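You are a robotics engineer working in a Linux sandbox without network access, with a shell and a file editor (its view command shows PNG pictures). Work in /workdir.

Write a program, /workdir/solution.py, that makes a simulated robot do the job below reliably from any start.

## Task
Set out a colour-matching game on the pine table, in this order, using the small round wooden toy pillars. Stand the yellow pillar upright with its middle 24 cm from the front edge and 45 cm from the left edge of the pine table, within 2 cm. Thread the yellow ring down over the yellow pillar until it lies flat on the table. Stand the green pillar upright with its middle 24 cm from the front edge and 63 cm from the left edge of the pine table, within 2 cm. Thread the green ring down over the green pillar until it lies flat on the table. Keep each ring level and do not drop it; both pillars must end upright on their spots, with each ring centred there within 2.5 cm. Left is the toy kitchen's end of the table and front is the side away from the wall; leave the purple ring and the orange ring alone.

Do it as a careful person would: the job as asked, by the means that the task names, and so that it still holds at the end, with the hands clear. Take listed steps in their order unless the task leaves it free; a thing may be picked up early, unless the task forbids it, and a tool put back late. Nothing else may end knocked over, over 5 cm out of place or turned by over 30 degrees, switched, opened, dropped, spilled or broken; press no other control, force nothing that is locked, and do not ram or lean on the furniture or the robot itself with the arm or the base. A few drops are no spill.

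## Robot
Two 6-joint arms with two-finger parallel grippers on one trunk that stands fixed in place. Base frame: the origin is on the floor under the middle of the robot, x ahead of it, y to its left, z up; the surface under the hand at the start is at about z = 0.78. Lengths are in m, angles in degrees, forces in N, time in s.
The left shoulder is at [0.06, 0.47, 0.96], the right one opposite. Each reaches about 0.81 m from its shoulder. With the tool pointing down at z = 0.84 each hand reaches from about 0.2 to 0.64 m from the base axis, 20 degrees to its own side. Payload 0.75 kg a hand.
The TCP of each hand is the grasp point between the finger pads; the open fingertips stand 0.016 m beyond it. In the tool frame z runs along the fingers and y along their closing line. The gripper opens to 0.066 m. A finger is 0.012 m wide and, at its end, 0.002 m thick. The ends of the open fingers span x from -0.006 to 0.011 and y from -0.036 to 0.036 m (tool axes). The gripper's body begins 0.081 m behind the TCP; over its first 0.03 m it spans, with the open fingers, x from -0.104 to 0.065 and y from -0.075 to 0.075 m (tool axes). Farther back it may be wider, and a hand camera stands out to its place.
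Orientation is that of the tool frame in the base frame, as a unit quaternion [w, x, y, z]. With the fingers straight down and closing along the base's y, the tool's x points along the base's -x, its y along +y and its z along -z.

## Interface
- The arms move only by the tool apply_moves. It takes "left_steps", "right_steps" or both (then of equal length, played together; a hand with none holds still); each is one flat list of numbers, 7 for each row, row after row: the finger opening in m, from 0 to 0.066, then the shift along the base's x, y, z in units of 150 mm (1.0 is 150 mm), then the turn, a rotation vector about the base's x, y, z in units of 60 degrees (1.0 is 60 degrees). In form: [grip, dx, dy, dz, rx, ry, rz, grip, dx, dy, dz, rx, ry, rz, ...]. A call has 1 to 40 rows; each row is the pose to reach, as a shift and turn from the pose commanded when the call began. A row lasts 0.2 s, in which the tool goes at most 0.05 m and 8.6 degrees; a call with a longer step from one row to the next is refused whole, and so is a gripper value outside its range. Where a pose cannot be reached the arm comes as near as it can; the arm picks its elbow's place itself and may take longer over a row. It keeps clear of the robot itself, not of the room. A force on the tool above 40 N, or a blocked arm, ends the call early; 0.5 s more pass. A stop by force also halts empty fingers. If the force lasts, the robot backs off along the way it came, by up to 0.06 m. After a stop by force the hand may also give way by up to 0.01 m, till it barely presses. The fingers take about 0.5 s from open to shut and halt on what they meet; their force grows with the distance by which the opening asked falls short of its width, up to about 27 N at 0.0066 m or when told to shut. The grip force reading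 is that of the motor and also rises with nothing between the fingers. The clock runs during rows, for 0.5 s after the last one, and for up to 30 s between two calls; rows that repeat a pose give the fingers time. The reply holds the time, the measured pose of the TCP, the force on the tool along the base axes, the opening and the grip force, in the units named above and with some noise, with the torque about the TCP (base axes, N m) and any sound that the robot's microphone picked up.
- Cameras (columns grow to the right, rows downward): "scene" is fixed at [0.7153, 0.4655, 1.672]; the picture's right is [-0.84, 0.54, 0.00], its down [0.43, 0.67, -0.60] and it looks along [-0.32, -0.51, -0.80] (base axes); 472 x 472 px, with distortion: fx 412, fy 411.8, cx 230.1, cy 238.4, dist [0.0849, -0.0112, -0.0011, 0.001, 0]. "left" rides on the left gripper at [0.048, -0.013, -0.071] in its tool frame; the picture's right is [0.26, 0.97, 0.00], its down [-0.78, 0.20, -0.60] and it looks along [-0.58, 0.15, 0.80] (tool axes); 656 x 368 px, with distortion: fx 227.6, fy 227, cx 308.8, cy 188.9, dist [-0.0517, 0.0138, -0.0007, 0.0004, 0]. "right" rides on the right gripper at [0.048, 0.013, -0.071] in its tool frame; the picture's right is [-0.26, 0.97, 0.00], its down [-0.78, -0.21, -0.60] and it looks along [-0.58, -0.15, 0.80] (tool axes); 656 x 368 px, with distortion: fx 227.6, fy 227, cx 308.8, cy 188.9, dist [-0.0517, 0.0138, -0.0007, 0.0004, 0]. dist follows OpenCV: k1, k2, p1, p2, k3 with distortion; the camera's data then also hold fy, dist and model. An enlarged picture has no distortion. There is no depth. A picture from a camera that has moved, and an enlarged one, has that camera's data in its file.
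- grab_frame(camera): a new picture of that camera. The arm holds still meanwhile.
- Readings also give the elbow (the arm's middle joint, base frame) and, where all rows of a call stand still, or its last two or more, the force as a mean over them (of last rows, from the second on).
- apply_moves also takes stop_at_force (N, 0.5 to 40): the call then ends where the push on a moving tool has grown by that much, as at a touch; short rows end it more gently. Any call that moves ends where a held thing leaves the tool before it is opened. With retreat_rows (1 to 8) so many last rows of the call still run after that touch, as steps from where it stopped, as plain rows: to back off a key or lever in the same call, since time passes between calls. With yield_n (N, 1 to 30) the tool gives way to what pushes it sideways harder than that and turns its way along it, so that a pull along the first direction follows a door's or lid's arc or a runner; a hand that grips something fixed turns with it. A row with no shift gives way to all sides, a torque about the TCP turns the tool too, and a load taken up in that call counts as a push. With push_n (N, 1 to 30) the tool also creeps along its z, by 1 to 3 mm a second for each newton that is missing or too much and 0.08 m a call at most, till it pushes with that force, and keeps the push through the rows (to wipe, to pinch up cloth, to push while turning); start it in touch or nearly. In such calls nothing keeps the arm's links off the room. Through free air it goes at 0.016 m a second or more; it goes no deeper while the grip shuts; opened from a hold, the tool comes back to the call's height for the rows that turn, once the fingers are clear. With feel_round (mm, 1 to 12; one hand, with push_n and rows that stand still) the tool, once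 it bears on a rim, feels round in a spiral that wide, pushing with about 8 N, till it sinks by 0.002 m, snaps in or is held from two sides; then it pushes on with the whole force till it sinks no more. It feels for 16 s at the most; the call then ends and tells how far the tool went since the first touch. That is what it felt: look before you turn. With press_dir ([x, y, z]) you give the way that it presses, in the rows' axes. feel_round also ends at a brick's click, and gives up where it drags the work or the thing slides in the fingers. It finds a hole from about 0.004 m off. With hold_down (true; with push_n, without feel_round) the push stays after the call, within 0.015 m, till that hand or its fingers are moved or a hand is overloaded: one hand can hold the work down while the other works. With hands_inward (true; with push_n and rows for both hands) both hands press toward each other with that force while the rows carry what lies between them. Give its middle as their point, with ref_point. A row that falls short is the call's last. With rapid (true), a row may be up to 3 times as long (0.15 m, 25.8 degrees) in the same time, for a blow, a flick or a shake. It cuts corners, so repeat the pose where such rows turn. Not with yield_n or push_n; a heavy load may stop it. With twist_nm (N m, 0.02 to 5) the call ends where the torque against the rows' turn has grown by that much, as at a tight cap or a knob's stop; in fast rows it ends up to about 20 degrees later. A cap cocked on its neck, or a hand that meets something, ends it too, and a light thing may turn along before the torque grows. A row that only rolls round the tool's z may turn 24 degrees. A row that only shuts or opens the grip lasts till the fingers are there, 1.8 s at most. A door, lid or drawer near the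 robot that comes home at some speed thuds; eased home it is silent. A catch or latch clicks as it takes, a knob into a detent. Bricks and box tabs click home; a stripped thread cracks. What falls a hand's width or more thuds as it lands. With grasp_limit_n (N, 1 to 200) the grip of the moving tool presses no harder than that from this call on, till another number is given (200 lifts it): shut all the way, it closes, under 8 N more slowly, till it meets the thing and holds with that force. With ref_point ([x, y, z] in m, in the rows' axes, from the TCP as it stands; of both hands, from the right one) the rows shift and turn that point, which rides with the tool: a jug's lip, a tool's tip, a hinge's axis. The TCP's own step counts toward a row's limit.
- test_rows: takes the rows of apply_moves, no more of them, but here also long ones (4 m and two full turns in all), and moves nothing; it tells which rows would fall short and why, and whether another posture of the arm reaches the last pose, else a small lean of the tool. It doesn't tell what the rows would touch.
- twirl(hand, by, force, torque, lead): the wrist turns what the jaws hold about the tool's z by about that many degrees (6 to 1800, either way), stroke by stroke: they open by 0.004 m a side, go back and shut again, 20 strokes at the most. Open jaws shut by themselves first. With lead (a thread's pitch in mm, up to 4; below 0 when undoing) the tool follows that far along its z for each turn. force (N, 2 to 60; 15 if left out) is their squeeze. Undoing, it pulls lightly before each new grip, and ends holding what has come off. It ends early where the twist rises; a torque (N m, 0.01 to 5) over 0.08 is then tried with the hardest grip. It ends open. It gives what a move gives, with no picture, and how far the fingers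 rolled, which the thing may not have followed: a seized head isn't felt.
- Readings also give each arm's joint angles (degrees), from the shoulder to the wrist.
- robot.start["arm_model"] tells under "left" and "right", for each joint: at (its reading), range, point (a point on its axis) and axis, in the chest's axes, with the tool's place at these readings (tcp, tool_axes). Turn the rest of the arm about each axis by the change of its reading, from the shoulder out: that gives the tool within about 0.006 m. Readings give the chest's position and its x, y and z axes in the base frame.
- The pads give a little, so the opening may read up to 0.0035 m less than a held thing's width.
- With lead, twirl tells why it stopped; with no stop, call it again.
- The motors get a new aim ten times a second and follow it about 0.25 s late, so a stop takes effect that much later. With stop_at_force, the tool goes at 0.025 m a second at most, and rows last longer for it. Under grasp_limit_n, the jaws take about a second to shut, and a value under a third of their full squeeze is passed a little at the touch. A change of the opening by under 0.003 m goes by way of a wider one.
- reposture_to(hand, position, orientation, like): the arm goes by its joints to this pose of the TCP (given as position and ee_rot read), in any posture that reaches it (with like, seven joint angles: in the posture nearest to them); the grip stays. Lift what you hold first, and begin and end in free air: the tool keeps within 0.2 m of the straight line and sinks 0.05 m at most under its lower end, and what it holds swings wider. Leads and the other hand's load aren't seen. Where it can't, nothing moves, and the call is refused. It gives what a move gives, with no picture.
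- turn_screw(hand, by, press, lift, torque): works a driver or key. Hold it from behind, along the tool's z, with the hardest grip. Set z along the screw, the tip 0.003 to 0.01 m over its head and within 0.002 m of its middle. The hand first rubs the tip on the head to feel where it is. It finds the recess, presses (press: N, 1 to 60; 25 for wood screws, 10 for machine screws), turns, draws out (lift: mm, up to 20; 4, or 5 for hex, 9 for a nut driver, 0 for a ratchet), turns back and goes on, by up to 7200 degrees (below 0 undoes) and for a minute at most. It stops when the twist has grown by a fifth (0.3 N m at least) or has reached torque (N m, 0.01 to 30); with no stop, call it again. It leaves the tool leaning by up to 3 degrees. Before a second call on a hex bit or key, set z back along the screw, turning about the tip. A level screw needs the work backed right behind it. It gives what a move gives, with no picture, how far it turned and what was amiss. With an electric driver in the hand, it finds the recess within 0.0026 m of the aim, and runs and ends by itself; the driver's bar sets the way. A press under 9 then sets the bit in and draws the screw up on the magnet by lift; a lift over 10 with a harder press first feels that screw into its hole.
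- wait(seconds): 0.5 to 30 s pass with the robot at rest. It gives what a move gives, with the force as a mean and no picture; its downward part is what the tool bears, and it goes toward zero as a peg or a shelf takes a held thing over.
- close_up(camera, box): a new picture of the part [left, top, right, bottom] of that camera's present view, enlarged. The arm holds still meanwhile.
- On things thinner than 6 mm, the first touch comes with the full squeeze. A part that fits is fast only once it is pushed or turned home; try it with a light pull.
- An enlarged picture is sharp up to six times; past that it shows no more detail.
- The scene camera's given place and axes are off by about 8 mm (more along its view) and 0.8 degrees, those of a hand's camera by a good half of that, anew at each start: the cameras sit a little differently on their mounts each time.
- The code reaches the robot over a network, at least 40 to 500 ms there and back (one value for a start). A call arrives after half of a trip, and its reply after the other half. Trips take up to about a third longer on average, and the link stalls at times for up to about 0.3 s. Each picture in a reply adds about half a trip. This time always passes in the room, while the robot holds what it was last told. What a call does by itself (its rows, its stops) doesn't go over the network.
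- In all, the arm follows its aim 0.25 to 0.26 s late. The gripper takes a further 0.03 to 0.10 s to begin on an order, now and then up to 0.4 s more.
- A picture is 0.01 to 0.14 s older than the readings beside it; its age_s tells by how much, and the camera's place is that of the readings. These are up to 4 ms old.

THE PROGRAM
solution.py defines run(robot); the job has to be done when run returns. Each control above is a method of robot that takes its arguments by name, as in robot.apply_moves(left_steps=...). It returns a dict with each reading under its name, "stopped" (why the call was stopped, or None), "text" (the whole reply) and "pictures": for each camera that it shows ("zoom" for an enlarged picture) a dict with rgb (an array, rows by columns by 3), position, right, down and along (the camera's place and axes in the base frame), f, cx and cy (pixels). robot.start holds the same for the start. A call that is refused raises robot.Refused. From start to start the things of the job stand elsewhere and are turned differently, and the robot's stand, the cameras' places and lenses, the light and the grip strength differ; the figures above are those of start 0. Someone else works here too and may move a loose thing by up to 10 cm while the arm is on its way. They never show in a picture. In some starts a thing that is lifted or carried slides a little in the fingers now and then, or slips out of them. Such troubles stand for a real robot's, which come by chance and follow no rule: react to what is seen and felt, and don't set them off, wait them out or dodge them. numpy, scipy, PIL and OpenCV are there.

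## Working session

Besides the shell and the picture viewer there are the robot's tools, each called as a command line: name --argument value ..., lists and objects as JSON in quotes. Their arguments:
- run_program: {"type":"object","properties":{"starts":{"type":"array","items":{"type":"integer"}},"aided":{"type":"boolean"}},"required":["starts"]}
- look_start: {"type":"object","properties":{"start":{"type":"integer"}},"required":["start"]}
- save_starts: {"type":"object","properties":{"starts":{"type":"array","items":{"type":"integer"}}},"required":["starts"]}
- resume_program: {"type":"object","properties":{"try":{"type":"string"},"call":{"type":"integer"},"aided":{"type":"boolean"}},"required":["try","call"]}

Start 0 reads:
time_s: 0.0
left_position: [0.3487, 0.2305, 1.0779]
left_ee_rot: [-0.004, -0.001, 1.0, 0.003]
left_contact_force: [0.2, -0.7, 0.4]
left_torque: [-0.04, -0.02, -0.01]
left_width: 0.0659
left_grasp_force: 0.0
left_joint angles: [39.6, 3.6, 0.0, 82.2, 0.1, 94.9, 39.7]
left_elbow: [0.12, 0.42, 1.256]
right_position: [0.3441, -0.0832, 1.022]
right_ee_rot: [-0.004, -0.001, 1.0, -0.005]
right_contact_force: [-0.8, -0.6, -0.3]
right_torque: [0.01, 0.02, -0.01]
right_width: 0.0659
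right_grasp_force: 0.1
right_joint angles: [53.7, 25.6, 0.0, 61.2, 0.0, 94.0, 53.6]
right_elbow: [0.1679, -0.3219, 1.205]
chest position: [-0.0, -0.0001, 0.9601]
chest axes: [[1.0, 0.0, 0.0], [0.0, 1.0, 0.0], [0.0, 0.0, 1.0]]
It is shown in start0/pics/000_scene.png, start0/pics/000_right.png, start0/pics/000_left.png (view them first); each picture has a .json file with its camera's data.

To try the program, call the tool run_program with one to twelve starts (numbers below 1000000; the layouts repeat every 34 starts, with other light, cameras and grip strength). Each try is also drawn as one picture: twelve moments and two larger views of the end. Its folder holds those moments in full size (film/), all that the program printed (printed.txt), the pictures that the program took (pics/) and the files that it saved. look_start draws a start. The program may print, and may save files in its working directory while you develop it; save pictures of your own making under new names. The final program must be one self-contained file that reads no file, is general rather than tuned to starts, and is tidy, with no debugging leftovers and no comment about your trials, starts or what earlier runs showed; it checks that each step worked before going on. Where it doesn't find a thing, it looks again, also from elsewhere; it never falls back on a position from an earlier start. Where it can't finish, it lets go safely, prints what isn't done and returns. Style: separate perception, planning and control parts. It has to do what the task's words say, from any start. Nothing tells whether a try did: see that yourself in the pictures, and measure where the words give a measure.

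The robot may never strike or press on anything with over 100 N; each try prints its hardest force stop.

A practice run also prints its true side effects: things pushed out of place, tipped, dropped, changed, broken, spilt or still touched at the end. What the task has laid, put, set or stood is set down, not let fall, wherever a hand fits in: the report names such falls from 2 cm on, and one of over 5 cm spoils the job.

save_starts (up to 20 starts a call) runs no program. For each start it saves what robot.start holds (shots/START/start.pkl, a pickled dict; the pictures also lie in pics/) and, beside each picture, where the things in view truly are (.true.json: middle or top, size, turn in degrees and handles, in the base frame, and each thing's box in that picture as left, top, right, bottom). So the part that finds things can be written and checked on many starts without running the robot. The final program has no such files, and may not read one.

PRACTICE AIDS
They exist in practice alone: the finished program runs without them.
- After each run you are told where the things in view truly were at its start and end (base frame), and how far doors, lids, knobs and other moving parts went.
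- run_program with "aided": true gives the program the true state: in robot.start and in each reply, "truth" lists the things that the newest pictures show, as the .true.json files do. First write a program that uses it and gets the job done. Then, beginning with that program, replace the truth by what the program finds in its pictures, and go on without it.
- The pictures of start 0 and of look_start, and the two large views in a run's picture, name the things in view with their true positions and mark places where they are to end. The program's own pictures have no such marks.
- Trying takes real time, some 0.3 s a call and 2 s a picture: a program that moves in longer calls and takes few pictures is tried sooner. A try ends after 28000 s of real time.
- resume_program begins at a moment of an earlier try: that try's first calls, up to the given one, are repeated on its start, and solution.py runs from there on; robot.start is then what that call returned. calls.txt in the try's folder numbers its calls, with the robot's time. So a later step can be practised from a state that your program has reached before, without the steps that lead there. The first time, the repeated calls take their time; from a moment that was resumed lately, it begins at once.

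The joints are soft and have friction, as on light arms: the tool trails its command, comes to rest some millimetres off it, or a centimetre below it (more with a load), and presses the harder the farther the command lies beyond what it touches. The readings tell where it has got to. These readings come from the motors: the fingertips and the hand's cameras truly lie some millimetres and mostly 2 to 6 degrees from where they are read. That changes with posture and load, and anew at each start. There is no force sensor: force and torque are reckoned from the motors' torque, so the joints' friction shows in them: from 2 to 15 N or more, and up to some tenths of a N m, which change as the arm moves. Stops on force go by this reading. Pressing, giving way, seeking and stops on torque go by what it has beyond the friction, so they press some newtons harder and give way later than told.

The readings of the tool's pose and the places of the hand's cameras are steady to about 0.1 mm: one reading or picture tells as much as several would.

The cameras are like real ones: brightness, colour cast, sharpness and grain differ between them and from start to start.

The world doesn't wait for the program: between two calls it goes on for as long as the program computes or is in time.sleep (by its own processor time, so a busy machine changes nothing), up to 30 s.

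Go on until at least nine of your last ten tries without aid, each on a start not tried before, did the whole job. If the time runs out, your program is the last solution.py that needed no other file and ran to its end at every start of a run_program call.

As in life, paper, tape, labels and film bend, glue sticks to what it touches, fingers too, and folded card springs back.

```bash
cd /workdir; ls -laR . | head -50; for f in start0/pics/*.json; do echo $f; cat $f; echo; done; nproc; python3 -c "import cv2, scipy, numpy; print(cv2.__version__, scipy.__version__, numpy.__version__)"
```

```text
.:
total 16
drwxr-xr-x  4 agent agent 4096 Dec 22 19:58 .
drwxr-xr-x 22 root  root  4096 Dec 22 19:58 ..
drwxr-xr-x  2 agent agent 4096 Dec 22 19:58 pics
drwxr-xr-x  3 agent agent 4096 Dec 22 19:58 start0

./pics:
total 8
drwxr-xr-x 2 agent agent 4096 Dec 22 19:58 .
drwxr-xr-x 4 agent agent 4096 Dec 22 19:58 ..

./start0:
total 12
drwxr-xr-x 3 agent agent 4096 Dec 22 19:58 .
drwxr-xr-x 4 agent agent 4096 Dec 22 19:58 ..
drwxr-xr-x 2 agent agent 4096 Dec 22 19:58 pics

./start0/pics:
total 1056
drwxr-xr-x 2 agent agent   4096 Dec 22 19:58 .
drwxr-xr-x 3 agent agent   4096 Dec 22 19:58 ..
-rw-r--r-- 1 agent agent    276 Jan  1  1970 000_left.json
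-rw-r--r-- 1 agent agent 307914 Jan  1  1970 000_left.png
-rw-r--r-- 1 agent agent    278 Jan  1  1970 000_right.json
-rw-r--r-- 1 agent agent 353360 Jan  1  1970 000_right.png
-rw-r--r-- 1 agent agent    274 Jan  1  1970 000_scene.json
-rw-r--r-- 1 agent agent 389854 Jan  1  1970 000_scene.png
start0/pics/000_left.json
{"position": [0.301, 0.2177, 1.1497], "right": [-0.2567, 0.9664, 0.0092], "down": [0.7812, 0.2019, 0.5908], "along": [0.5691, 0.1588, -0.8068], "f": 227.6, "cx": 308.8, "cy": 188.9, "fy": 227.0, "dist": [-0.0517, 0.0138, -0.0007, 0.0004, 0], "model": "radial", "age_s": 0.035}
start0/pics/000_right.json
{"position": [0.2968, -0.0694, 1.0925], "right": [0.2547, 0.967, -0.0112], "down": [0.7808, -0.1987, 0.5924], "along": [0.5706, -0.1597, -0.8056], "f": 227.6, "cx": 308.8, "cy": 188.9, "fy": 227.0, "dist": [-0.0517, 0.0138, -0.0007, 0.0004, 0], "model": "radial", "age_s": 0.05}
start0/pics/000_scene.json
{"position": [0.7153, 0.4655, 1.672], "right": [-0.8443, 0.5359, 0.0], "down": [0.428, 0.6742, -0.6019], "along": [-0.3226, -0.5082, -0.7985], "f": 412.0, "cx": 230.1, "cy": 238.4, "fy": 411.8, "dist": [0.0849, -0.0112, -0.0011, 0.001, 0], "model": "radial", "age_s": 0.052}
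2
4.12.0 1.16.1 2.3.5
```

View /workdir/start0/pics/000_scene.png

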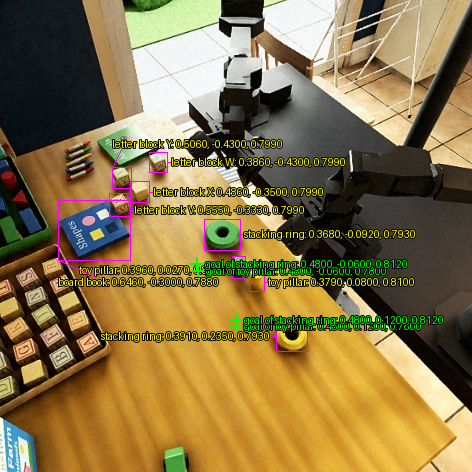

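View /workdir/start0/pics/000_right.png

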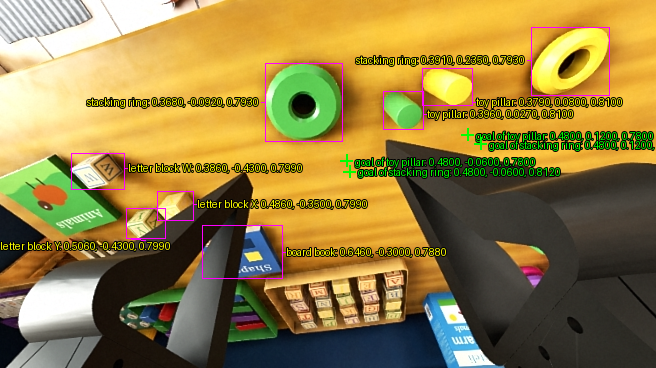

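View /workdir/start0/pics/000_left.png

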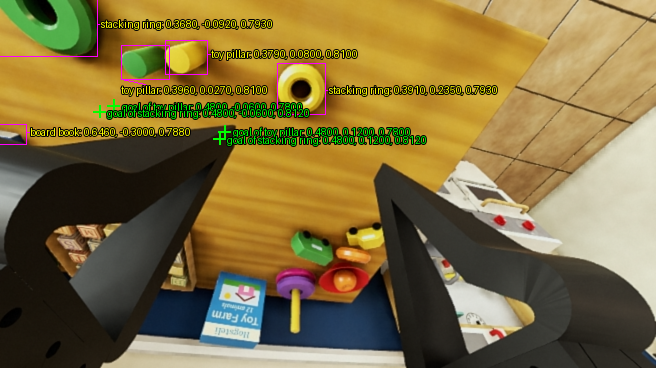

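save_starts --starts '[0,1,2,3,4,5,6,7,8,9,10,11,12,13,14,15,16,17,18,19]'

```text
shots/0: start.pkl, pics/000_scene.true.json, pics/000_right.true.json, pics/000_left.true.json
shots/1: start.pkl, pics/000_scene.true.json, pics/000_right.true.json, pics/000_left.true.json
shots/2: start.pkl, pics/000_scene.true.json, pics/000_right.true.json, pics/000_left.true.json
shots/3: start.pkl, pics/000_scene.true.json, pics/000_right.true.json, pics/000_left.true.json
shots/4: start.pkl, pics/000_scene.true.json, pics/000_right.true.json, pics/000_left.true.json
shots/5: start.pkl, pics/000_scene.true.json, pics/000_right.true.json, pics/000_left.true.json
shots/6: start.pkl, pics/000_scene.true.json, pics/000_right.true.json, pics/000_left.true.json
shots/7: start.pkl, pics/000_scene.true.json, pics/000_right.true.json, pics/000_left.true.json
shots/8: start.pkl, pics/000_scene.true.json, pics/000_right.true.json, pics/000_left.true.json
shots/9: start.pkl, pics/000_scene.true.json, pics/000_right.true.json, pics/000_left.true.json
shots/10: start.pkl, pics/000_scene.true.json, pics/000_right.true.json, pics/000_left.true.json
shots/11: start.pkl, pics/000_scene.true.json, pics/000_right.true.json, pics/000_left.true.json
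shots/12: start.pkl, pics/000_scene.true.json, pics/000_right.true.json, pics/000_left.true.json
shots/13: start.pkl, pics/000_scene.true.json, pics/000_right.true.json, pics/000_left.true.json
shots/14: start.pkl, pics/000_scene.true.json, pics/000_right.true.json, pics/000_left.true.json
shots/15: start.pkl, pics/000_scene.true.json, pics/000_right.true.json, pics/000_left.true.json
shots/16: start.pkl, pics/000_scene.true.json, pics/000_right.true.json, pics/000_left.true.json
shots/17: start.pkl, pics/000_scene.true.json, pics/000_right.true.json, pics/000_left.true.json
shots/18: start.pkl, pics/000_scene.true.json, pics/000_right.true.json, pics/000_left.true.json
shots/19: start.pkl, pics/000_scene.true.json, pics/000_right.true.json, pics/000_left.true.json
```

look_start --start 1

```text
time_s: 0.0
left_position: [0.3684, 0.197, 0.9909]
left_ee_rot: [-0.005, 0.001, 1.0, 0.004]
left_contact_force: [0.1, 0.6, -1.2]
left_torque: [0.04, -0.04, 0.0]
left_width: 0.066
left_grasp_force: 0.1
left_joint angles: [41.4, 11.6, 0.0, 88.3, 0.1, 80.8, 41.3]
left_elbow: [0.1489, 0.3909, 1.242]
right_position: [0.3393, -0.0995, 0.9905]
right_ee_rot: [-0.003, 0.0, 1.0, -0.005]
right_contact_force: [0.9, 0.3, -0.1]
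right_torque: [-0.03, 0.01, 0.03]
right_width: 0.066
right_grasp_force: 0.0
right_joint angles: [53.0, 22.0, 0.0, 72.9, 0.0, 85.8, 52.9]
right_elbow: [0.161, -0.336, 1.2159]
chest position: [0.0, -0.0, 0.96]
chest axes: [[1.0, 0.0, 0.0], [0.0, 1.0, 0.0], [0.0, 0.0, 1.0]]
pictures: runs/002_start1/pics/000_scene.png, runs/002_start1/pics/000_right.png, runs/002_start1/pics/000_left.png
```

save_starts --starts '[20,21,22,23,24,25,26,27,28,29,30,31,32,33,34,35]'

```text
shots/20: start.pkl, pics/000_scene.true.json, pics/000_right.true.json, pics/000_left.true.json
shots/21: start.pkl, pics/000_scene.true.json, pics/000_right.true.json, pics/000_left.true.json
shots/22: start.pkl, pics/000_scene.true.json, pics/000_right.true.json, pics/000_left.true.json
shots/23: start.pkl, pics/000_scene.true.json, pics/000_right.true.json, pics/000_left.true.json
shots/24: start.pkl, pics/000_scene.true.json, pics/000_right.true.json, pics/000_left.true.json
shots/25: start.pkl, pics/000_scene.true.json, pics/000_right.true.json, pics/000_left.true.json
shots/26: start.pkl, pics/000_scene.true.json, pics/000_right.true.json, pics/000_left.true.json
shots/27: start.pkl, pics/000_scene.true.json, pics/000_right.true.json, pics/000_left.true.json
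shots/28: start.pkl, pics/000_scene.true.json, pics/000_right.true.json, pics/000_left.true.json
shots/29: start.pkl, pics/000_scene.true.json, pics/000_right.true.json, pics/000_left.true.json
shots/30: start.pkl, pics/000_scene.true.json, pics/000_right.true.json, pics/000_left.true.json
shots/31: start.pkl, pics/000_scene.true.json, pics/000_right.true.json, pics/000_left.true.json
shots/32: start.pkl, pics/000_scene.true.json, pics/000_right.true.json, pics/000_left.true.json
shots/33: start.pkl, pics/000_scene.true.json, pics/000_right.true.json, pics/000_left.true.json
shots/34: start.pkl, pics/000_scene.true.json, pics/000_right.true.json, pics/000_left.true.json
shots/35: start.pkl, pics/000_scene.true.json, pics/000_right.true.json, pics/000_left.true.json
```

```bash
cd /workdir; ls shots/0 shots/0/pics; cat shots/0/pics/000_scene.true.json; echo; cat shots/0/pics/000_left.true.json; python3 -c "
import pickle
d=pickle.load(open('shots/0/start.pkl','rb'))
for k,v in d.items():
    if k=='pictures':
        for c,p in v.items(): print(c,{a:(b if a!='rgb' else b.shape) for a,b in p.items()})
    else: print(k,repr(v))
"
```

```text
shots/0:
pics
start.pkl

shots/0/pics:
000_left.json
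000_left.png
000_left.true.json
000_right.json
000_right.png
000_right.true.json
000_scene.json
000_scene.png
000_scene.true.json
{"time_s": 0.0, "things": [{"name": "toy pillar", "centre": [0.379, 0.08, 0.81], "size": [0.03, 0.03, 0.06], "yaw": 107.0, "tilt": 0, "foot_top_z": [0.78, 0.84], "box": [249, 268, 264, 291]}, {"name": "pine table", "top": [0.47, -0.245, 0.78], "size": [0.85, 0.42], "yaw": -90.0}, {"name": "stacking ring", "centre": [0.391, 0.235, 0.793], "size": [0.07, 0.07, 0.026], "yaw": 44.0, "tilt": 0, "foot_top_z": [0.78, 0.806], "box": [276, 320, 307, 351]}, {"name": "toy pillar", "centre": [0.396, 0.027, 0.81], "size": [0.03, 0.03, 0.06], "yaw": -36.0, "tilt": 0, "foot_top_z": [0.78, 0.84], "box": [232, 256, 245, 278]}, {"name": "stacking ring", "centre": [0.368, -0.092, 0.793], "size": [0.098, 0.098, 0.026], "yaw": 45.0, "tilt": 0, "foot_top_z": [0.78, 0.806], "box": [204, 219, 240, 250]}, {"name": "letter block X", "centre": [0.486, -0.35, 0.799], "size": [0.038, 0.038, 0.038], "yaw": -90.0, "tilt": 0, "foot_top_z": [0.78, 0.818], "box": [130, 181, 149, 202]}, {"name": "letter block V", "centre": [0.555, -0.333, 0.799], "size": [0.038, 0.038, 0.038], "yaw": -90.0, "tilt": 0, "foot_top_z": [0.78, 0.818], "box": [109, 193, 130, 216]}, {"name": "letter block W", "centre": [0.386, -0.43, 0.799], "size": [0.038, 0.038, 0.038], "yaw": -90.0, "tilt": 0, "foot_top_z": [0.78, 0.818], "box": [149, 152, 167, 172]}, {"name": "board book", "centre": [0.646, -0.3, 0.788], "size": [0.14, 0.14, 0.016], "yaw": -90.0, "tilt": 0, "foot_top_z": [0.78, 0.796], "box": [58, 200, 130, 260]}, {"name": "letter block Y", "centre": [0.506, -0.43, 0.799], "size": [0.038, 0.038, 0.038], "yaw": -90.0, "tilt": 0, "foot_top_z": [0.78, 0.818], "box": [112, 167, 131, 188]}]}
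{"time_s": 0.0, "things": [{"name": "toy pillar", "centre": [0.379, 0.08, 0.81], "size": [0.03, 0.03, 0.06], "yaw": 107.0, "tilt": 0, "foot_top_z": [0.78, 0.84], "box": [165, 40, 207, 74]}, {"name": "pine table", "top": [0.47, -0.245, 0.78], "size": [0.85, 0.42], "yaw": -90.0}, {"name": "stacking ring", "centre": [0.391, 0.235, 0.793], "size": [0.07, 0.07, 0.026], "yaw": 44.0, "tilt": 0, "foot_top_z": [0.78, 0.806], "box": [277, 63, 325, 114]}, {"name": "toy pillar", "centre": [0.396, 0.027, 0.81], "size": [0.03, 0.03, 0.06], "yaw": -36.0, "tilt": 0, "foot_top_z": [0.78, 0.84], "box": [121, 45, 169, 79]}, {"name": "stacking ring", "centre": [0.368, -0.092, 0.793], "size": [0.098, 0.098, 0.026], "yaw": 45.0, "tilt": 0, "foot_top_z": [0.78, 0.806], "box": [-11, -11, 97, 56]}, {"name": "letter block X", "centre": [0.486, -0.35, 0.799], "size": [0.038, 0.038, 0.038], "yaw": -90.0, "tilt": 0, "foot_top_z": [0.78, 0.818]}, {"name": "letter block V", "centre": [0.555, -0.333, 0.799], "size": [0.038, 0.038, 0.038], "yaw": -90.0, "tilt": 0, "foot_top_z": [0.78, 0.818]}, {"name": "letter block W", "centre": [0.386, -0.43, 0.799], "size": [0.038, 0.038, 0.038], "yaw": -90.0, "tilt": 0, "foot_top_z": [0.78, 0.818]}, {"name": "board book", "centre": [0.646, -0.3, 0.788], "size": [0.14, 0.14, 0.016], "yaw": -90.0, "tilt": 0, "foot_top_z": [0.78, 0.796], "box": [-39, 124, 26, 144]}, {"name": "letter block Y", "centre": [0.506, -0.43, 0.799], "size": [0.038, 0.038, 0.038], "yaw": -90.0, "tilt": 0, "foot_top_z": [0.78, 0.818]}]}stopped None
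text 'time_s: 0.0\nleft_position: [0.3487, 0.2305, 1.0779]\nleft_ee_rot: [-0.004, -0.001, 1.0, 0.003]\nleft_contact_force: [0.2, -0.7, 0.4]\nleft_torque: [-0.04, -0.02, -0.01]\nleft_width: 0.0659\nleft_grasp_force: 0.0\nleft_joint angles: [39.6, 3.6, 0.0, 82.2, 0.1, 94.9, 39.7]\nleft_elbow: [0.12, 0.42, 1.256]\nright_position: [0.3441, -0.0832, 1.022]\nright_ee_rot: [-0.004, -0.001, 1.0, -0.005]\nright_contact_force: [-0.8, -0.6, -0.3]\nright_torque: [0.01, 0.02, -0.01]\nright_width: 0.0659\nright_grasp_force: 0.1\nright_joint angles: [53.7, 25.6, 0.0, 61.2, 0.0, 94.0, 53.6]\nright_elbow: [0.1679, -0.3219, 1.205]\nchest position: [-0.0, -0.0001, 0.9601]\nchest axes: [[1.0, 0.0, 0.0], [0.0, 1.0, 0.0], [0.0, 0.0, 1.0]]'
time_s 0.0
left_position [0.3487, 0.2305, 1.0779]
left_ee_rot [-0.004, -0.001, 1.0, 0.003]
left_contact_force [0.2, -0.7, 0.4]
left_torque [-0.04, -0.02, -0.01]
left_width 0.0659
left_grasp_force 0.0
left_joint angles [39.6, 3.6, 0.0, 82.2, 0.1, 94.9, 39.7]
left_elbow [0.12, 0.42, 1.256]
right_position [0.3441, -0.0832, 1.022]
right_ee_rot [-0.004, -0.001, 1.0, -0.005]
right_contact_force [-0.8, -0.6, -0.3]
right_torque [0.01, 0.02, -0.01]
right_width 0.0659
right_grasp_force 0.1
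right_joint angles [53.7, 25.6, 0.0, 61.2, 0.0, 94.0, 53.6]
right_elbow [0.1679, -0.3219, 1.205]
chest position [-0.0, -0.0001, 0.9601]
chest axes [[1.0, 0.0, 0.0], [0.0, 1.0, 0.0], [0.0, 0.0, 1.0]]
scene {'position': array([0.7153, 0.4655, 1.672 ]), 'right': array([-0.8443,  0.5359,  0.    ]), 'down': array([ 0.428 ,  0.6742, -0.6019]), 'along': array([-0.3226, -0.5082, -0.7985]), 'f': 412.0, 'cx': 230.1, 'cy': 238.4, 'fy': 411.8, 'dist': array([ 0.0849, -0.0112, -0.0011,  0.001 ,  0.    ]), 'model': 'radial', 'age_s': 0.052, 'rgb': (472, 472, 3)}
right {'position': array([ 0.2968, -0.0694,  1.0925]), 'right': array([ 0.2547,  0.967 , -0.0112]), 'down': array([ 0.7808, -0.1987,  0.5924]), 'along': array([ 0.5706, -0.1597, -0.8056]), 'f': 227.6, 'cx': 308.8, 'cy': 188.9, 'fy': 227.0, 'dist': array([-0.0517,  0.0138, -0.0007,  0.0004,  0.    ]), 'model': 'radial', 'age_s': 0.05, 'rgb': (368, 656, 3)}
left {'position': array([0.301 , 0.2177, 1.1497]), 'right': array([-0.2567,  0.9664,  0.0092]), 'down': array([0.7812, 0.2019, 0.5908]), 'along': array([ 0.5691,  0.1588, -0.8068]), 'f': 227.6, 'cx': 308.8, 'cy': 188.9, 'fy': 227.0, 'dist': array([-0.0517,  0.0138, -0.0007,  0.0004,  0.    ]), 'model': 'radial', 'age_s': 0.035, 'rgb': (368, 656, 3)}
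arm_model {'left': {'at': [39.63, 3.57, 0.0, 82.2, 0.09, 94.87, 39.66], 'range': [[-175.0, 175.0], [-104.0, 70.0], [0.0, 0.0], [2.0, 178.0], [-175.0, 175.0], [-105.0, 126.0], [-175.0, 175.0]], 'point': [[0.06, 0.47, -0.048], [0.06, 0.47, 0.0], [0.06, 0.47, 0.0], [0.1202, 0.4202, 0.2957], [0.2738, 0.293, 0.3104], [0.3506, 0.2294, 0.3178], [0.3496, 0.23, 0.2131]], 'axis': [[0.0, 0.0, -1.0], [0.6378, 0.7702, 0.0], [0.0, 0.0, 0.0], [0.6378, 0.7702, 0.0], [-0.7681, 0.636, -0.0737], [0.6379, 0.7702, -0.0016], [0.0097, -0.006, 0.9999]], 'slides': [False, False, False, False, False, False, False], 'tcp': [0.3488, 0.2306, 0.1181], 'tool_axes': [[-1.0, -0.0013, 0.0089], [-0.0013, 1.0, 0.006], [-0.0089, 0.006, -0.9999]]}, 'right': {'at': [53.72, 25.56, 0.0, 61.24, 0.01, 93.96, 53.57], 'range': [[-175.0, 175.0], [-104.0, 70.0], [0.0, 0.0], [2.0, 178.0], [-175.0, 175.0], [-105.0, 126.0], [-175.0, 175.0]], 'point': [[0.06, -0.47, -0.0481], [0.06, -0.47, 0.0], [0.06, -0.47, 0.0], [0.1684, -0.3223, 0.2449], [0.2865, -0.1613, 0.2561], [0.3456, -0.0809, 0.2617], [0.3448, -0.082, 0.1569]], 'axis': [[0.0, 0.0, 1.0], [-0.8062, 0.5917, 0.0], [0.0, 0.0, 0.0], [-0.8062, 0.5917, 0.0], [0.5908, 0.8049, 0.0558], [-0.8062, 0.5917, 0.0002], [-0.0081, -0.0106, -0.9999]], 'slides': [False, False, False, False, False, False, False], 'tcp': [0.3441, -0.083, 0.062], 'tool_axes': [[-1.0, -0.0019, 0.0073], [-0.002, 0.9999, -0.0106], [-0.0073, -0.0106, -0.9999]]}}
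```

```bash
cd /workdir; python3 -c "
import json,pickle,numpy as np
for s in range(36):
    d=pickle.load(open(f'shots/{s}/start.pkl','rb'))
    th={}
    for c in ['scene','left','right']:
        for t in json.load(open(f'shots/{s}/pics/000_{c}.true.json'))['things']:
            th[(t['name'],tuple(t.get('centre',t.get('top'))))]=t
    print(s,'L',d['left_position'],'R',d['right_position'],'cam',d['pictures']['scene']['position'], d['pictures']['scene']['f'])
    for k,t in sorted(th.items()):
        if 'letter' in k[0] or 'book' in k[0]: continue
        print('    ',k,t['size'],t['yaw'],t.get('tilt'))
"
```

```text
0 L [0.3487, 0.2305, 1.0779] R [0.3441, -0.0832, 1.022] cam [0.7153 0.4655 1.672 ] 412.0
     ('pine table', (0.47, -0.245, 0.78)) [0.85, 0.42] -90.0 None
     ('stacking ring', (0.368, -0.092, 0.793)) [0.098, 0.098, 0.026] 45.0 0
     ('stacking ring', (0.391, 0.235, 0.793)) [0.07, 0.07, 0.026] 44.0 0
     ('toy pillar', (0.379, 0.08, 0.81)) [0.03, 0.03, 0.06] 107.0 0
     ('toy pillar', (0.396, 0.027, 0.81)) [0.03, 0.03, 0.06] -36.0 0
1 L [0.3684, 0.197, 0.9909] R [0.3393, -0.0995, 0.9905] cam [-0.2406  0.498   1.4521] 637.0
     ('pine table', (0.47, -0.245, 0.78)) [0.85, 0.42] -90.0 None
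     ('stacking ring', (0.305, 0.22, 0.793)) [0.07, 0.07, 0.026] -160.0 0
     ('stacking ring', (0.381, -0.191, 0.793)) [0.098, 0.098, 0.026] -79.0 0
     ('toy pillar', (0.266, 0.007, 0.81)) [0.03, 0.03, 0.06] 92.0 0
     ('toy pillar', (0.278, 0.057, 0.81)) [0.03, 0.03, 0.06] 170.0 0
     ('toy van', (0.741, 0.341, 0.802)) [0.095, 0.046, 0.044] -110.0 0
2 L [0.3642, 0.2734, 1.045] R [0.3429, -0.0888, 1.0314] cam [ 0.8801 -0.4879  1.8127] 381.9
     ('pine table', (0.47, -0.195, 0.78)) [0.85, 0.42] -90.0 None
     ('stacking ring', (0.426, 0.363, 0.793)) [0.07, 0.07, 0.026] -119.0 0
     ('stacking ring', (0.472, -0.12, 0.793)) [0.098, 0.098, 0.026] 10.0 0
     ('toy pillar', (0.366, 0.15, 0.81)) [0.03, 0.03, 0.06] 67.0 0
     ('toy pillar', (0.373, 0.053, 0.81)) [0.03, 0.03, 0.06] -119.0 0
3 L [0.3112, 0.1693, 1.0832] R [0.3446, -0.0803, 0.9893] cam [ 0.7843 -0.6472  1.7982] 353.4
     ('pine table', (0.47, -0.245, 0.78)) [0.85, 0.42] -90.0 None
     ('stacking ring', (0.346, 0.283, 0.793)) [0.07, 0.07, 0.026] -12.0 0
     ('stacking ring', (0.367, -0.155, 0.793)) [0.098, 0.098, 0.026] -129.0 0
     ('toy pillar', (0.369, 0.138, 0.81)) [0.03, 0.03, 0.06] -95.0 0
     ('toy pillar', (0.38, 0.025, 0.81)) [0.03, 0.03, 0.06] 3.0 0
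4 L [0.3154, 0.1624, 1.0926] R [0.2623, -0.1233, 1.0957] cam [ 0.9164 -0.8344  1.62  ] 376.6
     ('pine table', (0.47, -0.295, 0.78)) [0.85, 0.42] -90.0 None
     ('stacking ring', (0.28, -0.136, 0.793)) [0.098, 0.098, 0.026] -96.0 0
     ('stacking ring', (0.317, 0.257, 0.793)) [0.07, 0.07, 0.026] 90.0 0
     ('toy pillar', (0.34, -0.031, 0.81)) [0.03, 0.03, 0.06] 39.0 0
     ('toy pillar', (0.353, 0.044, 0.81)) [0.03, 0.03, 0.06] -158.0 0
5 L [0.3325, 0.1219, 1.0548] R [0.3274, -0.135, 0.9908] cam [ 0.9167 -0.7056  1.7135] 356.7
     ('pine table', (0.47, -0.295, 0.78)) [0.85, 0.42] -90.0 None
     ('stacking ring', (0.277, 0.223, 0.793)) [0.07, 0.07, 0.026] -11.0 0
     ('stacking ring', (0.48, -0.237, 0.793)) [0.098, 0.098, 0.026] 103.0 0
     ('toy pillar', (0.4, 0.019, 0.81)) [0.03, 0.03, 0.06] 68.0 0
     ('toy pillar', (0.406, -0.046, 0.81)) [0.03, 0.03, 0.06] 145.0 0
6 L [0.3342, 0.2524, 1.1128] R [0.3537, -0.012, 0.9884] cam [-0.3333  0.487   1.5198] 609.5
     ('pine table', (0.42, -0.195, 0.78)) [0.85, 0.42] -90.0 None
     ('stacking ring', (0.346, 0.335, 0.793)) [0.07, 0.07, 0.026] -101.0 0
     ('stacking ring', (0.368, -0.112, 0.793)) [0.098, 0.098, 0.026] 6.0 0
     ('toy pillar', (0.25, 0.049, 0.81)) [0.03, 0.03, 0.06] 143.0 0
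     ('toy pillar', (0.255, 0.153, 0.81)) [0.03, 0.03, 0.06] 150.0 0
7 L [0.3862, 0.2811, 1.0116] R [0.2824, -0.0662, 1.0674] cam [ 0.7555 -0.9433  1.5328] 385.8
     ('pine table', (0.42, -0.245, 0.78)) [0.85, 0.42] -90.0 None
     ('stacking ring', (0.276, 0.359, 0.793)) [0.07, 0.07, 0.026] 46.0 0
     ('stacking ring', (0.339, -0.262, 0.793)) [0.098, 0.098, 0.026] 87.0 0
     ('stacking ring', (0.689, 0.445, 0.813)) [0.084, 0.084, 0.026] -79.0 35
     ('toy car', (0.629, 0.46, 0.802)) [0.092, 0.046, 0.044] -60.0 0
     ('toy pillar', (0.267, 0.12, 0.81)) [0.03, 0.03, 0.06] 143.0 0
     ('toy pillar', (0.28, 0.027, 0.81)) [0.03, 0.03, 0.06] 157.0 0
     ('toy van', (0.691, 0.341, 0.802)) [0.095, 0.046, 0.044] -110.0 0
8 L [0.3109, 0.1694, 1.093] R [0.2795, -0.0769, 1.0558] cam [ 0.9704 -0.3434  1.7791] 435.0
     ('pine table', (0.47, -0.195, 0.78)) [0.85, 0.42] -90.0 None
     ('stacking ring', (0.361, -0.185, 0.793)) [0.098, 0.098, 0.026] 41.0 0
     ('stacking ring', (0.513, 0.287, 0.793)) [0.07, 0.07, 0.026] 19.0 0
     ('toy pillar', (0.38, 0.051, 0.81)) [0.03, 0.03, 0.06] -8.0 0
     ('toy pillar', (0.38, 0.145, 0.81)) [0.03, 0.03, 0.06] 56.0 0
9 L [0.3159, 0.1608, 1.0886] R [0.3439, -0.0834, 0.9903] cam [ 0.8955 -0.6082  1.7436] 371.7
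     ('pine table', (0.47, -0.245, 0.78)) [0.85, 0.42] -90.0 None
     ('stacking ring', (0.306, -0.166, 0.793)) [0.098, 0.098, 0.026] -47.0 0
     ('stacking ring', (0.35, 0.222, 0.793)) [0.07, 0.07, 0.026] -109.0 0
     ('toy pillar', (0.36, 0.069, 0.81)) [0.03, 0.03, 0.06] 94.0 0
     ('toy pillar', (0.365, 0.015, 0.81)) [0.03, 0.03, 0.06] -134.0 0
10 L [0.3151, 0.162, 1.043] R [0.327, -0.1358, 0.9907] cam [0.7961 0.5172 1.5181] 375.2
     ('pine table', (0.47, -0.295, 0.78)) [0.85, 0.42] -90.0 None
     ('stacking ring', (0.326, 0.186, 0.793)) [0.07, 0.07, 0.026] 41.0 0
     ('stacking ring', (0.331, -0.198, 0.793)) [0.098, 0.098, 0.026] -147.0 0
     ('toy pillar', (0.369, -0.023, 0.81)) [0.03, 0.03, 0.06] -70.0 0
     ('toy pillar', (0.383, 0.074, 0.81)) [0.03, 0.03, 0.06] -11.0 0
11 L [0.3212, 0.1498, 1.0554] R [0.3444, -0.0805, 0.9899] cam [ 0.7761 -0.9476  1.538 ] 393.4
     ('pine table', (0.47, -0.245, 0.78)) [0.85, 0.42] -90.0 None
     ('stacking ring', (0.331, -0.213, 0.793)) [0.098, 0.098, 0.026] 76.0 0
     ('stacking ring', (0.336, 0.247, 0.793)) [0.07, 0.07, 0.026] 158.0 0
     ('toy pillar', (0.364, 0.106, 0.81)) [0.03, 0.03, 0.06] 127.0 0
     ('toy pillar', (0.372, 0.016, 0.81)) [0.03, 0.03, 0.06] 150.0 0
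12 L [0.3272, 0.1359, 1.0356] R [0.3207, -0.1499, 1.0682] cam [0.6377 0.4691 1.6067] 386.2
     ('pine table', (0.47, -0.245, 0.78)) [0.85, 0.42] -90.0 None
     ('stacking ring', (0.341, 0.126, 0.793)) [0.07, 0.07, 0.026] -177.0 0
     ('stacking ring', (0.369, -0.208, 0.793)) [0.098, 0.098, 0.026] 29.0 0
     ('toy pillar', (0.268, 0.12, 0.81)) [0.03, 0.03, 0.06] -90.0 0
     ('toy pillar', (0.273, 0.031, 0.81)) [0.03, 0.03, 0.06] -104.0 0
13 L [0.2666, 0.1147, 1.0859] R [0.3447, -0.0787, 0.9905] cam [0.794  0.3292 1.6877] 402.1
     ('pine table', (0.42, -0.245, 0.78)) [0.85, 0.42] -90.0 None
     ('stacking ring', (0.294, -0.189, 0.793)) [0.098, 0.098, 0.026] 152.0 0
     ('stacking ring', (0.424, 0.214, 0.793)) [0.07, 0.07, 0.026] -99.0 0
     ('toy pillar', (0.295, 0.106, 0.81)) [0.03, 0.03, 0.06] 116.0 0
     ('toy pillar', (0.314, -0.003, 0.81)) [0.03, 0.03, 0.06] 157.0 0
14 L [0.3304, 0.127, 1.0195] R [0.3271, -0.1356, 1.0289] cam [ 0.8168 -0.6944  1.774 ] 352.3
     ('pine table', (0.47, -0.295, 0.78)) [0.85, 0.42] -90.0 None
     ('stacking ring', (0.352, -0.176, 0.793)) [0.098, 0.098, 0.026] 50.0 0
     ('stacking ring', (0.353, 0.191, 0.793)) [0.07, 0.07, 0.026] -163.0 0
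     ('toy pillar', (0.361, -0.027, 0.81)) [0.03, 0.03, 0.06] -50.0 0
     ('toy pillar', (0.377, 0.039, 0.81)) [0.03, 0.03, 0.06] -5.0 0
15 L [0.3115, 0.1694, 1.0872] R [0.2687, -0.1094, 1.0746] cam [ 0.6772 -0.9317  1.6268] 377.1
     ('pine table', (0.47, -0.245, 0.78)) [0.85, 0.42] -90.0 None
     ('stacking ring', (0.367, 0.322, 0.793)) [0.07, 0.07, 0.026] -38.0 0
     ('stacking ring', (0.372, -0.212, 0.793)) [0.098, 0.098, 0.026] -180.0 0
     ('toy pillar', (0.282, 0.076, 0.81)) [0.03, 0.03, 0.06] 83.0 0
     ('toy pillar', (0.3, -0.002, 0.81)) [0.03, 0.03, 0.06] 90.0 0
16 L [0.3434, 0.0859, 1.0245] R [0.3142, -0.1644, 1.0666] cam [0.7759 0.2146 1.7674] 396.3
     ('pine table', (0.47, -0.295, 0.78)) [0.85, 0.42] -90.0 None
     ('stacking ring', (0.329, 0.156, 0.793)) [0.07, 0.07, 0.026] 26.0 0
     ('stacking ring', (0.34, -0.299, 0.793)) [0.098, 0.098, 0.026] -16.0 0
     ('toy pillar', (0.355, 0.055, 0.81)) [0.03, 0.03, 0.06] -59.0 0
     ('toy pillar', (0.361, -0.056, 0.81)) [0.03, 0.03, 0.06] 163.0 0
17 L [0.3558, 0.2205, 1.0478] R [0.339, -0.1015, 1.0158] cam [0.7822 0.4239 1.8075] 375.9
     ('pine table', (0.47, -0.245, 0.78)) [0.85, 0.42] -90.0 None
     ('stacking ring', (0.385, -0.204, 0.793)) [0.098, 0.098, 0.026] 132.0 0
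     ('stacking ring', (0.394, 0.375, 0.793)) [0.07, 0.07, 0.026] -40.0 0
     ('toy pillar', (0.354, 0.093, 0.81)) [0.03, 0.03, 0.06] 33.0 0
     ('toy pillar', (0.357, -0.007, 0.81)) [0.03, 0.03, 0.06] -47.0 0
18 L [0.3494, 0.2296, 1.0522] R [0.343, -0.0863, 0.9897] cam [-0.219   0.396   1.6473] 627.1
     ('pine table', (0.42, -0.245, 0.78)) [0.85, 0.42] -90.0 None
     ('stacking ring', (0.256, 0.267, 0.793)) [0.07, 0.07, 0.026] 77.0 0
     ('stacking ring', (0.387, -0.243, 0.793)) [0.098, 0.098, 0.026] 59.0 0
     ('toy car', (0.629, 0.46, 0.802)) [0.092, 0.046, 0.044] -60.0 0
     ('toy pillar', (0.324, 0.002, 0.81)) [0.03, 0.03, 0.06] -43.0 0
     ('toy pillar', (0.328, 0.138, 0.81)) [0.03, 0.03, 0.06] -23.0 0
     ('toy van', (0.691, 0.341, 0.802)) [0.095, 0.046, 0.044] -110.0 0
19 L [0.3318, 0.1237, 1.0283] R [0.3318, -0.125, 1.0538] cam [0.825  0.2646 1.7547] 352.1
     ('pine table', (0.42, -0.295, 0.78)) [0.85, 0.42] -90.0 None
     ('stacking ring', (0.272, -0.267, 0.793)) [0.098, 0.098, 0.026] -166.0 0
     ('stacking ring', (0.352, 0.241, 0.793)) [0.07, 0.07, 0.026] 128.0 0
     ('toy pillar', (0.293, -0.055, 0.81)) [0.03, 0.03, 0.06] -25.0 0
     ('toy pillar', (0.293, 0.021, 0.81)) [0.03, 0.03, 0.06] -80.0 0
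20 L [0.3377, 0.2467, 1.0783] R [0.3492, -0.0575, 1.0186] cam [-0.3172  0.417   1.6259] 545.3
     ('pine table', (0.47, -0.245, 0.78)) [0.85, 0.42] -90.0 None
     ('stacking ring', (0.337, -0.137, 0.793)) [0.098, 0.098, 0.026] -77.0 0
     ('stacking ring', (0.362, 0.375, 0.793)) [0.07, 0.07, 0.026] 152.0 0
     ('toy pillar', (0.294, -0.01, 0.81)) [0.03, 0.03, 0.06] 170.0 0
     ('toy pillar', (0.297, 0.083, 0.81)) [0.03, 0.03, 0.06] -12.0 0
21 L [0.3329, 0.1208, 1.0507] R [0.263, -0.1218, 1.0931] cam [ 0.4837 -1.0559  1.583 ] 416.9
     ('pine table', (0.42, -0.295, 0.78)) [0.85, 0.42] -90.0 None
     ('stacking ring', (0.244, 0.179, 0.793)) [0.07, 0.07, 0.026] -9.0 0
     ('stacking ring', (0.288, -0.259, 0.793)) [0.098, 0.098, 0.026] -12.0 0
     ('toy pillar', (0.325, 0.081, 0.81)) [0.03, 0.03, 0.06] 167.0 0
     ('toy pillar', (0.329, -0.011, 0.81)) [0.03, 0.03, 0.06] -50.0 0
22 L [0.2635, 0.1224, 1.0885] R [0.3395, -0.0991, 0.9897] cam [0.7865 0.6586 1.9934] 605.5
     ('pine table', (0.42, -0.245, 0.78)) [0.85, 0.42] -90.0 None
     ('stacking ring', (0.335, -0.246, 0.793)) [0.098, 0.098, 0.026] -88.0 0
     ('stacking ring', (0.43, 0.304, 0.793)) [0.07, 0.07, 0.026] 91.0 0
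     ('toy pillar', (0.324, 0.096, 0.81)) [0.03, 0.03, 0.06] 115.0 0
     ('toy pillar', (0.33, -0.009, 0.81)) [0.03, 0.03, 0.06] 19.0 0
23 L [0.3718, 0.1917, 1.0254] R [0.3153, -0.1613, 1.0798] cam [ 0.7017 -1.0077  1.5439] 395.5
     ('pine table', (0.42, -0.295, 0.78)) [0.85, 0.42] -90.0 None
     ('stacking ring', (0.314, -0.246, 0.793)) [0.098, 0.098, 0.026] 123.0 0
     ('stacking ring', (0.37, 0.283, 0.793)) [0.07, 0.07, 0.026] 21.0 0
     ('stacking ring', (0.689, 0.395, 0.813)) [0.084, 0.084, 0.026] -79.0 35
     ('toy car', (0.629, 0.41, 0.802)) [0.092, 0.046, 0.044] -60.0 0
     ('toy pillar', (0.302, -0.044, 0.81)) [0.03, 0.03, 0.06] 47.0 0
     ('toy pillar', (0.307, 0.084, 0.81)) [0.03, 0.03, 0.06] -130.0 0
     ('toy van', (0.691, 0.291, 0.802)) [0.095, 0.046, 0.044] -110.0 0
24 L [0.3734, 0.1881, 0.9906] R [0.3304, -0.1288, 1.0517] cam [ 0.9689 -0.8076  1.5922] 398.0
     ('pine table', (0.47, -0.295, 0.78)) [0.85, 0.42] -90.0 None
     ('stacking ring', (0.293, -0.166, 0.793)) [0.098, 0.098, 0.026] 157.0 0
     ('stacking ring', (0.489, 0.214, 0.793)) [0.07, 0.07, 0.026] -130.0 0
     ('toy car', (0.679, 0.41, 0.802)) [0.092, 0.046, 0.044] -60.0 0
     ('toy pillar', (0.385, -0.011, 0.81)) [0.03, 0.03, 0.06] -172.0 0
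     ('toy pillar', (0.388, 0.043, 0.81)) [0.03, 0.03, 0.06] -165.0 0
     ('toy van', (0.741, 0.291, 0.802)) [0.095, 0.046, 0.044] -110.0 0
25 L [0.3428, 0.2409, 1.0935] R [0.2794, -0.0779, 1.0517] cam [-0.2271  0.4894  1.5238] 511.6
     ('pine table', (0.42, -0.245, 0.78)) [0.85, 0.42] -90.0 None
     ('stacking ring', (0.239, -0.132, 0.793)) [0.098, 0.098, 0.026] 81.0 0
     ('stacking ring', (0.391, 0.228, 0.793)) [0.07, 0.07, 0.026] -42.0 0
     ('toy pillar', (0.321, 0.014, 0.81)) [0.03, 0.03, 0.06] 123.0 0
     ('toy pillar', (0.329, 0.091, 0.81)) [0.03, 0.03, 0.06] 60.0 0
26 L [0.3673, 0.1998, 1.0147] R [0.3427, -0.0873, 0.9903] cam [0.9275 0.4272 1.5339] 399.2
     ('pine table', (0.47, -0.245, 0.78)) [0.85, 0.42] -90.0 None
     ('stacking ring', (0.343, -0.087, 0.793)) [0.098, 0.098, 0.026] 141.0 0
     ('stacking ring', (0.427, 0.205, 0.793)) [0.07, 0.07, 0.026] 120.0 0
     ('toy pillar', (0.263, 0.106, 0.81)) [0.03, 0.03, 0.06] -138.0 0
     ('toy pillar', (0.267, 0.028, 0.81)) [0.03, 0.03, 0.06] 71.0 0
27 L [0.3329, 0.2524, 1.0431] R [0.3358, -0.1109, 1.0293] cam [-0.2523  0.3887  1.5453] 616.5
     ('pine table', (0.47, -0.245, 0.78)) [0.85, 0.42] -90.0 None
     ('stacking ring', (0.322, -0.081, 0.793)) [0.098, 0.098, 0.026] -175.0 0
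     ('stacking ring', (0.432, 0.245, 0.793)) [0.07, 0.07, 0.026] 123.0 0
     ('toy pillar', (0.355, 0.135, 0.81)) [0.03, 0.03, 0.06] -80.0 0
     ('toy pillar', (0.363, 0.032, 0.81)) [0.03, 0.03, 0.06] -148.0 0
28 L [0.3714, 0.1924, 1.0201] R [0.3368, -0.1088, 0.9906] cam [ 0.9346 -0.7183  1.6492] 379.2
     ('pine table', (0.47, -0.245, 0.78)) [0.85, 0.42] -90.0 None
     ('stacking ring', (0.349, -0.089, 0.793)) [0.098, 0.098, 0.026] -93.0 0
     ('stacking ring', (0.386, 0.25, 0.793)) [0.07, 0.07, 0.026] -90.0 0
     ('toy pillar', (0.28, 0.087, 0.81)) [0.03, 0.03, 0.06] 90.0 0
     ('toy pillar', (0.288, 0.008, 0.81)) [0.03, 0.03, 0.06] -50.0 0
29 L [0.2946, 0.1973, 1.1016] R [0.3519, -0.0354, 0.9888] cam [0.9444 0.3909 1.687 ] 380.7
     ('pine table', (0.47, -0.195, 0.78)) [0.85, 0.42] -90.0 None
     ('stacking ring', (0.435, 0.35, 0.793)) [0.07, 0.07, 0.026] 179.0 0
     ('stacking ring', (0.459, -0.162, 0.793)) [0.098, 0.098, 0.026] 81.0 0
     ('toy pillar', (0.369, 0.067, 0.81)) [0.03, 0.03, 0.06] 123.0 0
     ('toy pillar', (0.382, 0.131, 0.81)) [0.03, 0.03, 0.06] 85.0 0
30 L [0.3444, 0.2378, 1.0671] R [0.3502, -0.0494, 0.9893] cam [-0.1549  0.2006  1.7848] 571.3
     ('pine table', (0.42, -0.195, 0.78)) [0.85, 0.42] -90.0 None
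     ('stacking ring', (0.256, 0.248, 0.793)) [0.07, 0.07, 0.026] -115.0 0
     ('stacking ring', (0.271, -0.147, 0.793)) [0.098, 0.098, 0.026] -114.0 0
     ('toy pillar', (0.311, 0.135, 0.81)) [0.03, 0.03, 0.06] 151.0 0
     ('toy pillar', (0.316, 0.08, 0.81)) [0.03, 0.03, 0.06] 136.0 0
31 L [0.319, 0.1547, 1.0677] R [0.2724, -0.1003, 1.0761] cam [ 0.966  -0.764   1.6015] 396.9
     ('pine table', (0.47, -0.245, 0.78)) [0.85, 0.42] -90.0 None
     ('stacking ring', (0.402, -0.186, 0.793)) [0.098, 0.098, 0.026] -60.0 0
     ('stacking ring', (0.418, 0.31, 0.793)) [0.07, 0.07, 0.026] -17.0 0
     ('toy pillar', (0.366, 0.012, 0.81)) [0.03, 0.03, 0.06] -35.0 0
     ('toy pillar', (0.386, 0.085, 0.81)) [0.03, 0.03, 0.06] -135.0 0
32 L [0.3738, 0.2545, 1.0464] R [0.289, -0.0243, 1.044] cam [0.9267 0.7662 1.9938] 540.6
     ('pine table', (0.47, -0.195, 0.78)) [0.85, 0.42] -90.0 None
     ('stacking ring', (0.377, -0.206, 0.793)) [0.098, 0.098, 0.026] 164.0 0
     ('stacking ring', (0.399, 0.432, 0.793)) [0.07, 0.07, 0.026] -118.0 0
     ('toy pillar', (0.359, 0.044, 0.81)) [0.03, 0.03, 0.06] -166.0 0
     ('toy pillar', (0.361, 0.176, 0.81)) [0.03, 0.03, 0.06] 51.0 0
33 L [0.2947, 0.1973, 1.0958] R [0.3432, -0.0874, 1.0381] cam [-0.3866  0.4013  1.4597] 637.0
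     ('pine table', (0.47, -0.245, 0.78)) [0.85, 0.42] -90.0 None
     ('stacking ring', (0.28, 0.277, 0.793)) [0.07, 0.07, 0.026] -36.0 0
     ('stacking ring', (0.368, -0.104, 0.793)) [0.098, 0.098, 0.026] -78.0 0
     ('toy pillar', (0.274, 0.032, 0.81)) [0.03, 0.03, 0.06] -101.0 0
     ('toy pillar', (0.281, 0.099, 0.81)) [0.03, 0.03, 0.06] -64.0 0
34 L [0.4007, 0.2602, 1.0191] R [0.2823, -0.0655, 1.0655] cam [ 0.8496 -0.9541  1.4685] 412.4
     ('pine table', (0.47, -0.245, 0.78)) [0.85, 0.42] -90.0 None
     ('stacking ring', (0.368, -0.092, 0.793)) [0.098, 0.098, 0.026] 44.0 0
     ('stacking ring', (0.391, 0.235, 0.793)) [0.07, 0.07, 0.026] 44.0 0
     ('stacking ring', (0.739, 0.445, 0.813)) [0.084, 0.084, 0.026] -79.0 35
     ('toy car', (0.679, 0.46, 0.802)) [0.092, 0.046, 0.044] -60.0 0
     ('toy pillar', (0.379, 0.08, 0.81)) [0.03, 0.03, 0.06] 107.0 0
     ('toy pillar', (0.396, 0.027, 0.81)) [0.03, 0.03, 0.06] -37.0 0
     ('toy van', (0.741, 0.341, 0.802)) [0.095, 0.046, 0.044] -110.0 0
35 L [0.2629, 0.1221, 1.0723] R [0.338, -0.1054, 0.9906] cam [0.5637 0.5414 1.652 ] 416.4
     ('pine table', (0.47, -0.245, 0.78)) [0.85, 0.42] -90.0 None
     ('stacking ring', (0.305, 0.22, 0.793)) [0.07, 0.07, 0.026] -160.0 0
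     ('stacking ring', (0.381, -0.191, 0.793)) [0.098, 0.098, 0.026] -79.0 0
     ('toy pillar', (0.266, 0.007, 0.81)) [0.03, 0.03, 0.06] 92.0 0
     ('toy pillar', (0.278, 0.057, 0.81)) [0.03, 0.03, 0.06] 170.0 0
```

```bash
cd /workdir; mkdir -p view; python3 -c "
from PIL import Image
for k in range(3):
    im=Image.new('RGB',(472*4,472*3))
    for i in range(12):
        im.paste(Image.open(f'shots/{k*12+i}/pics/000_scene.png'),(472*(i%4),472*(i//4)))
    im.save(f'view/scenes{k}.png')
"
```

```text
(no output)
```

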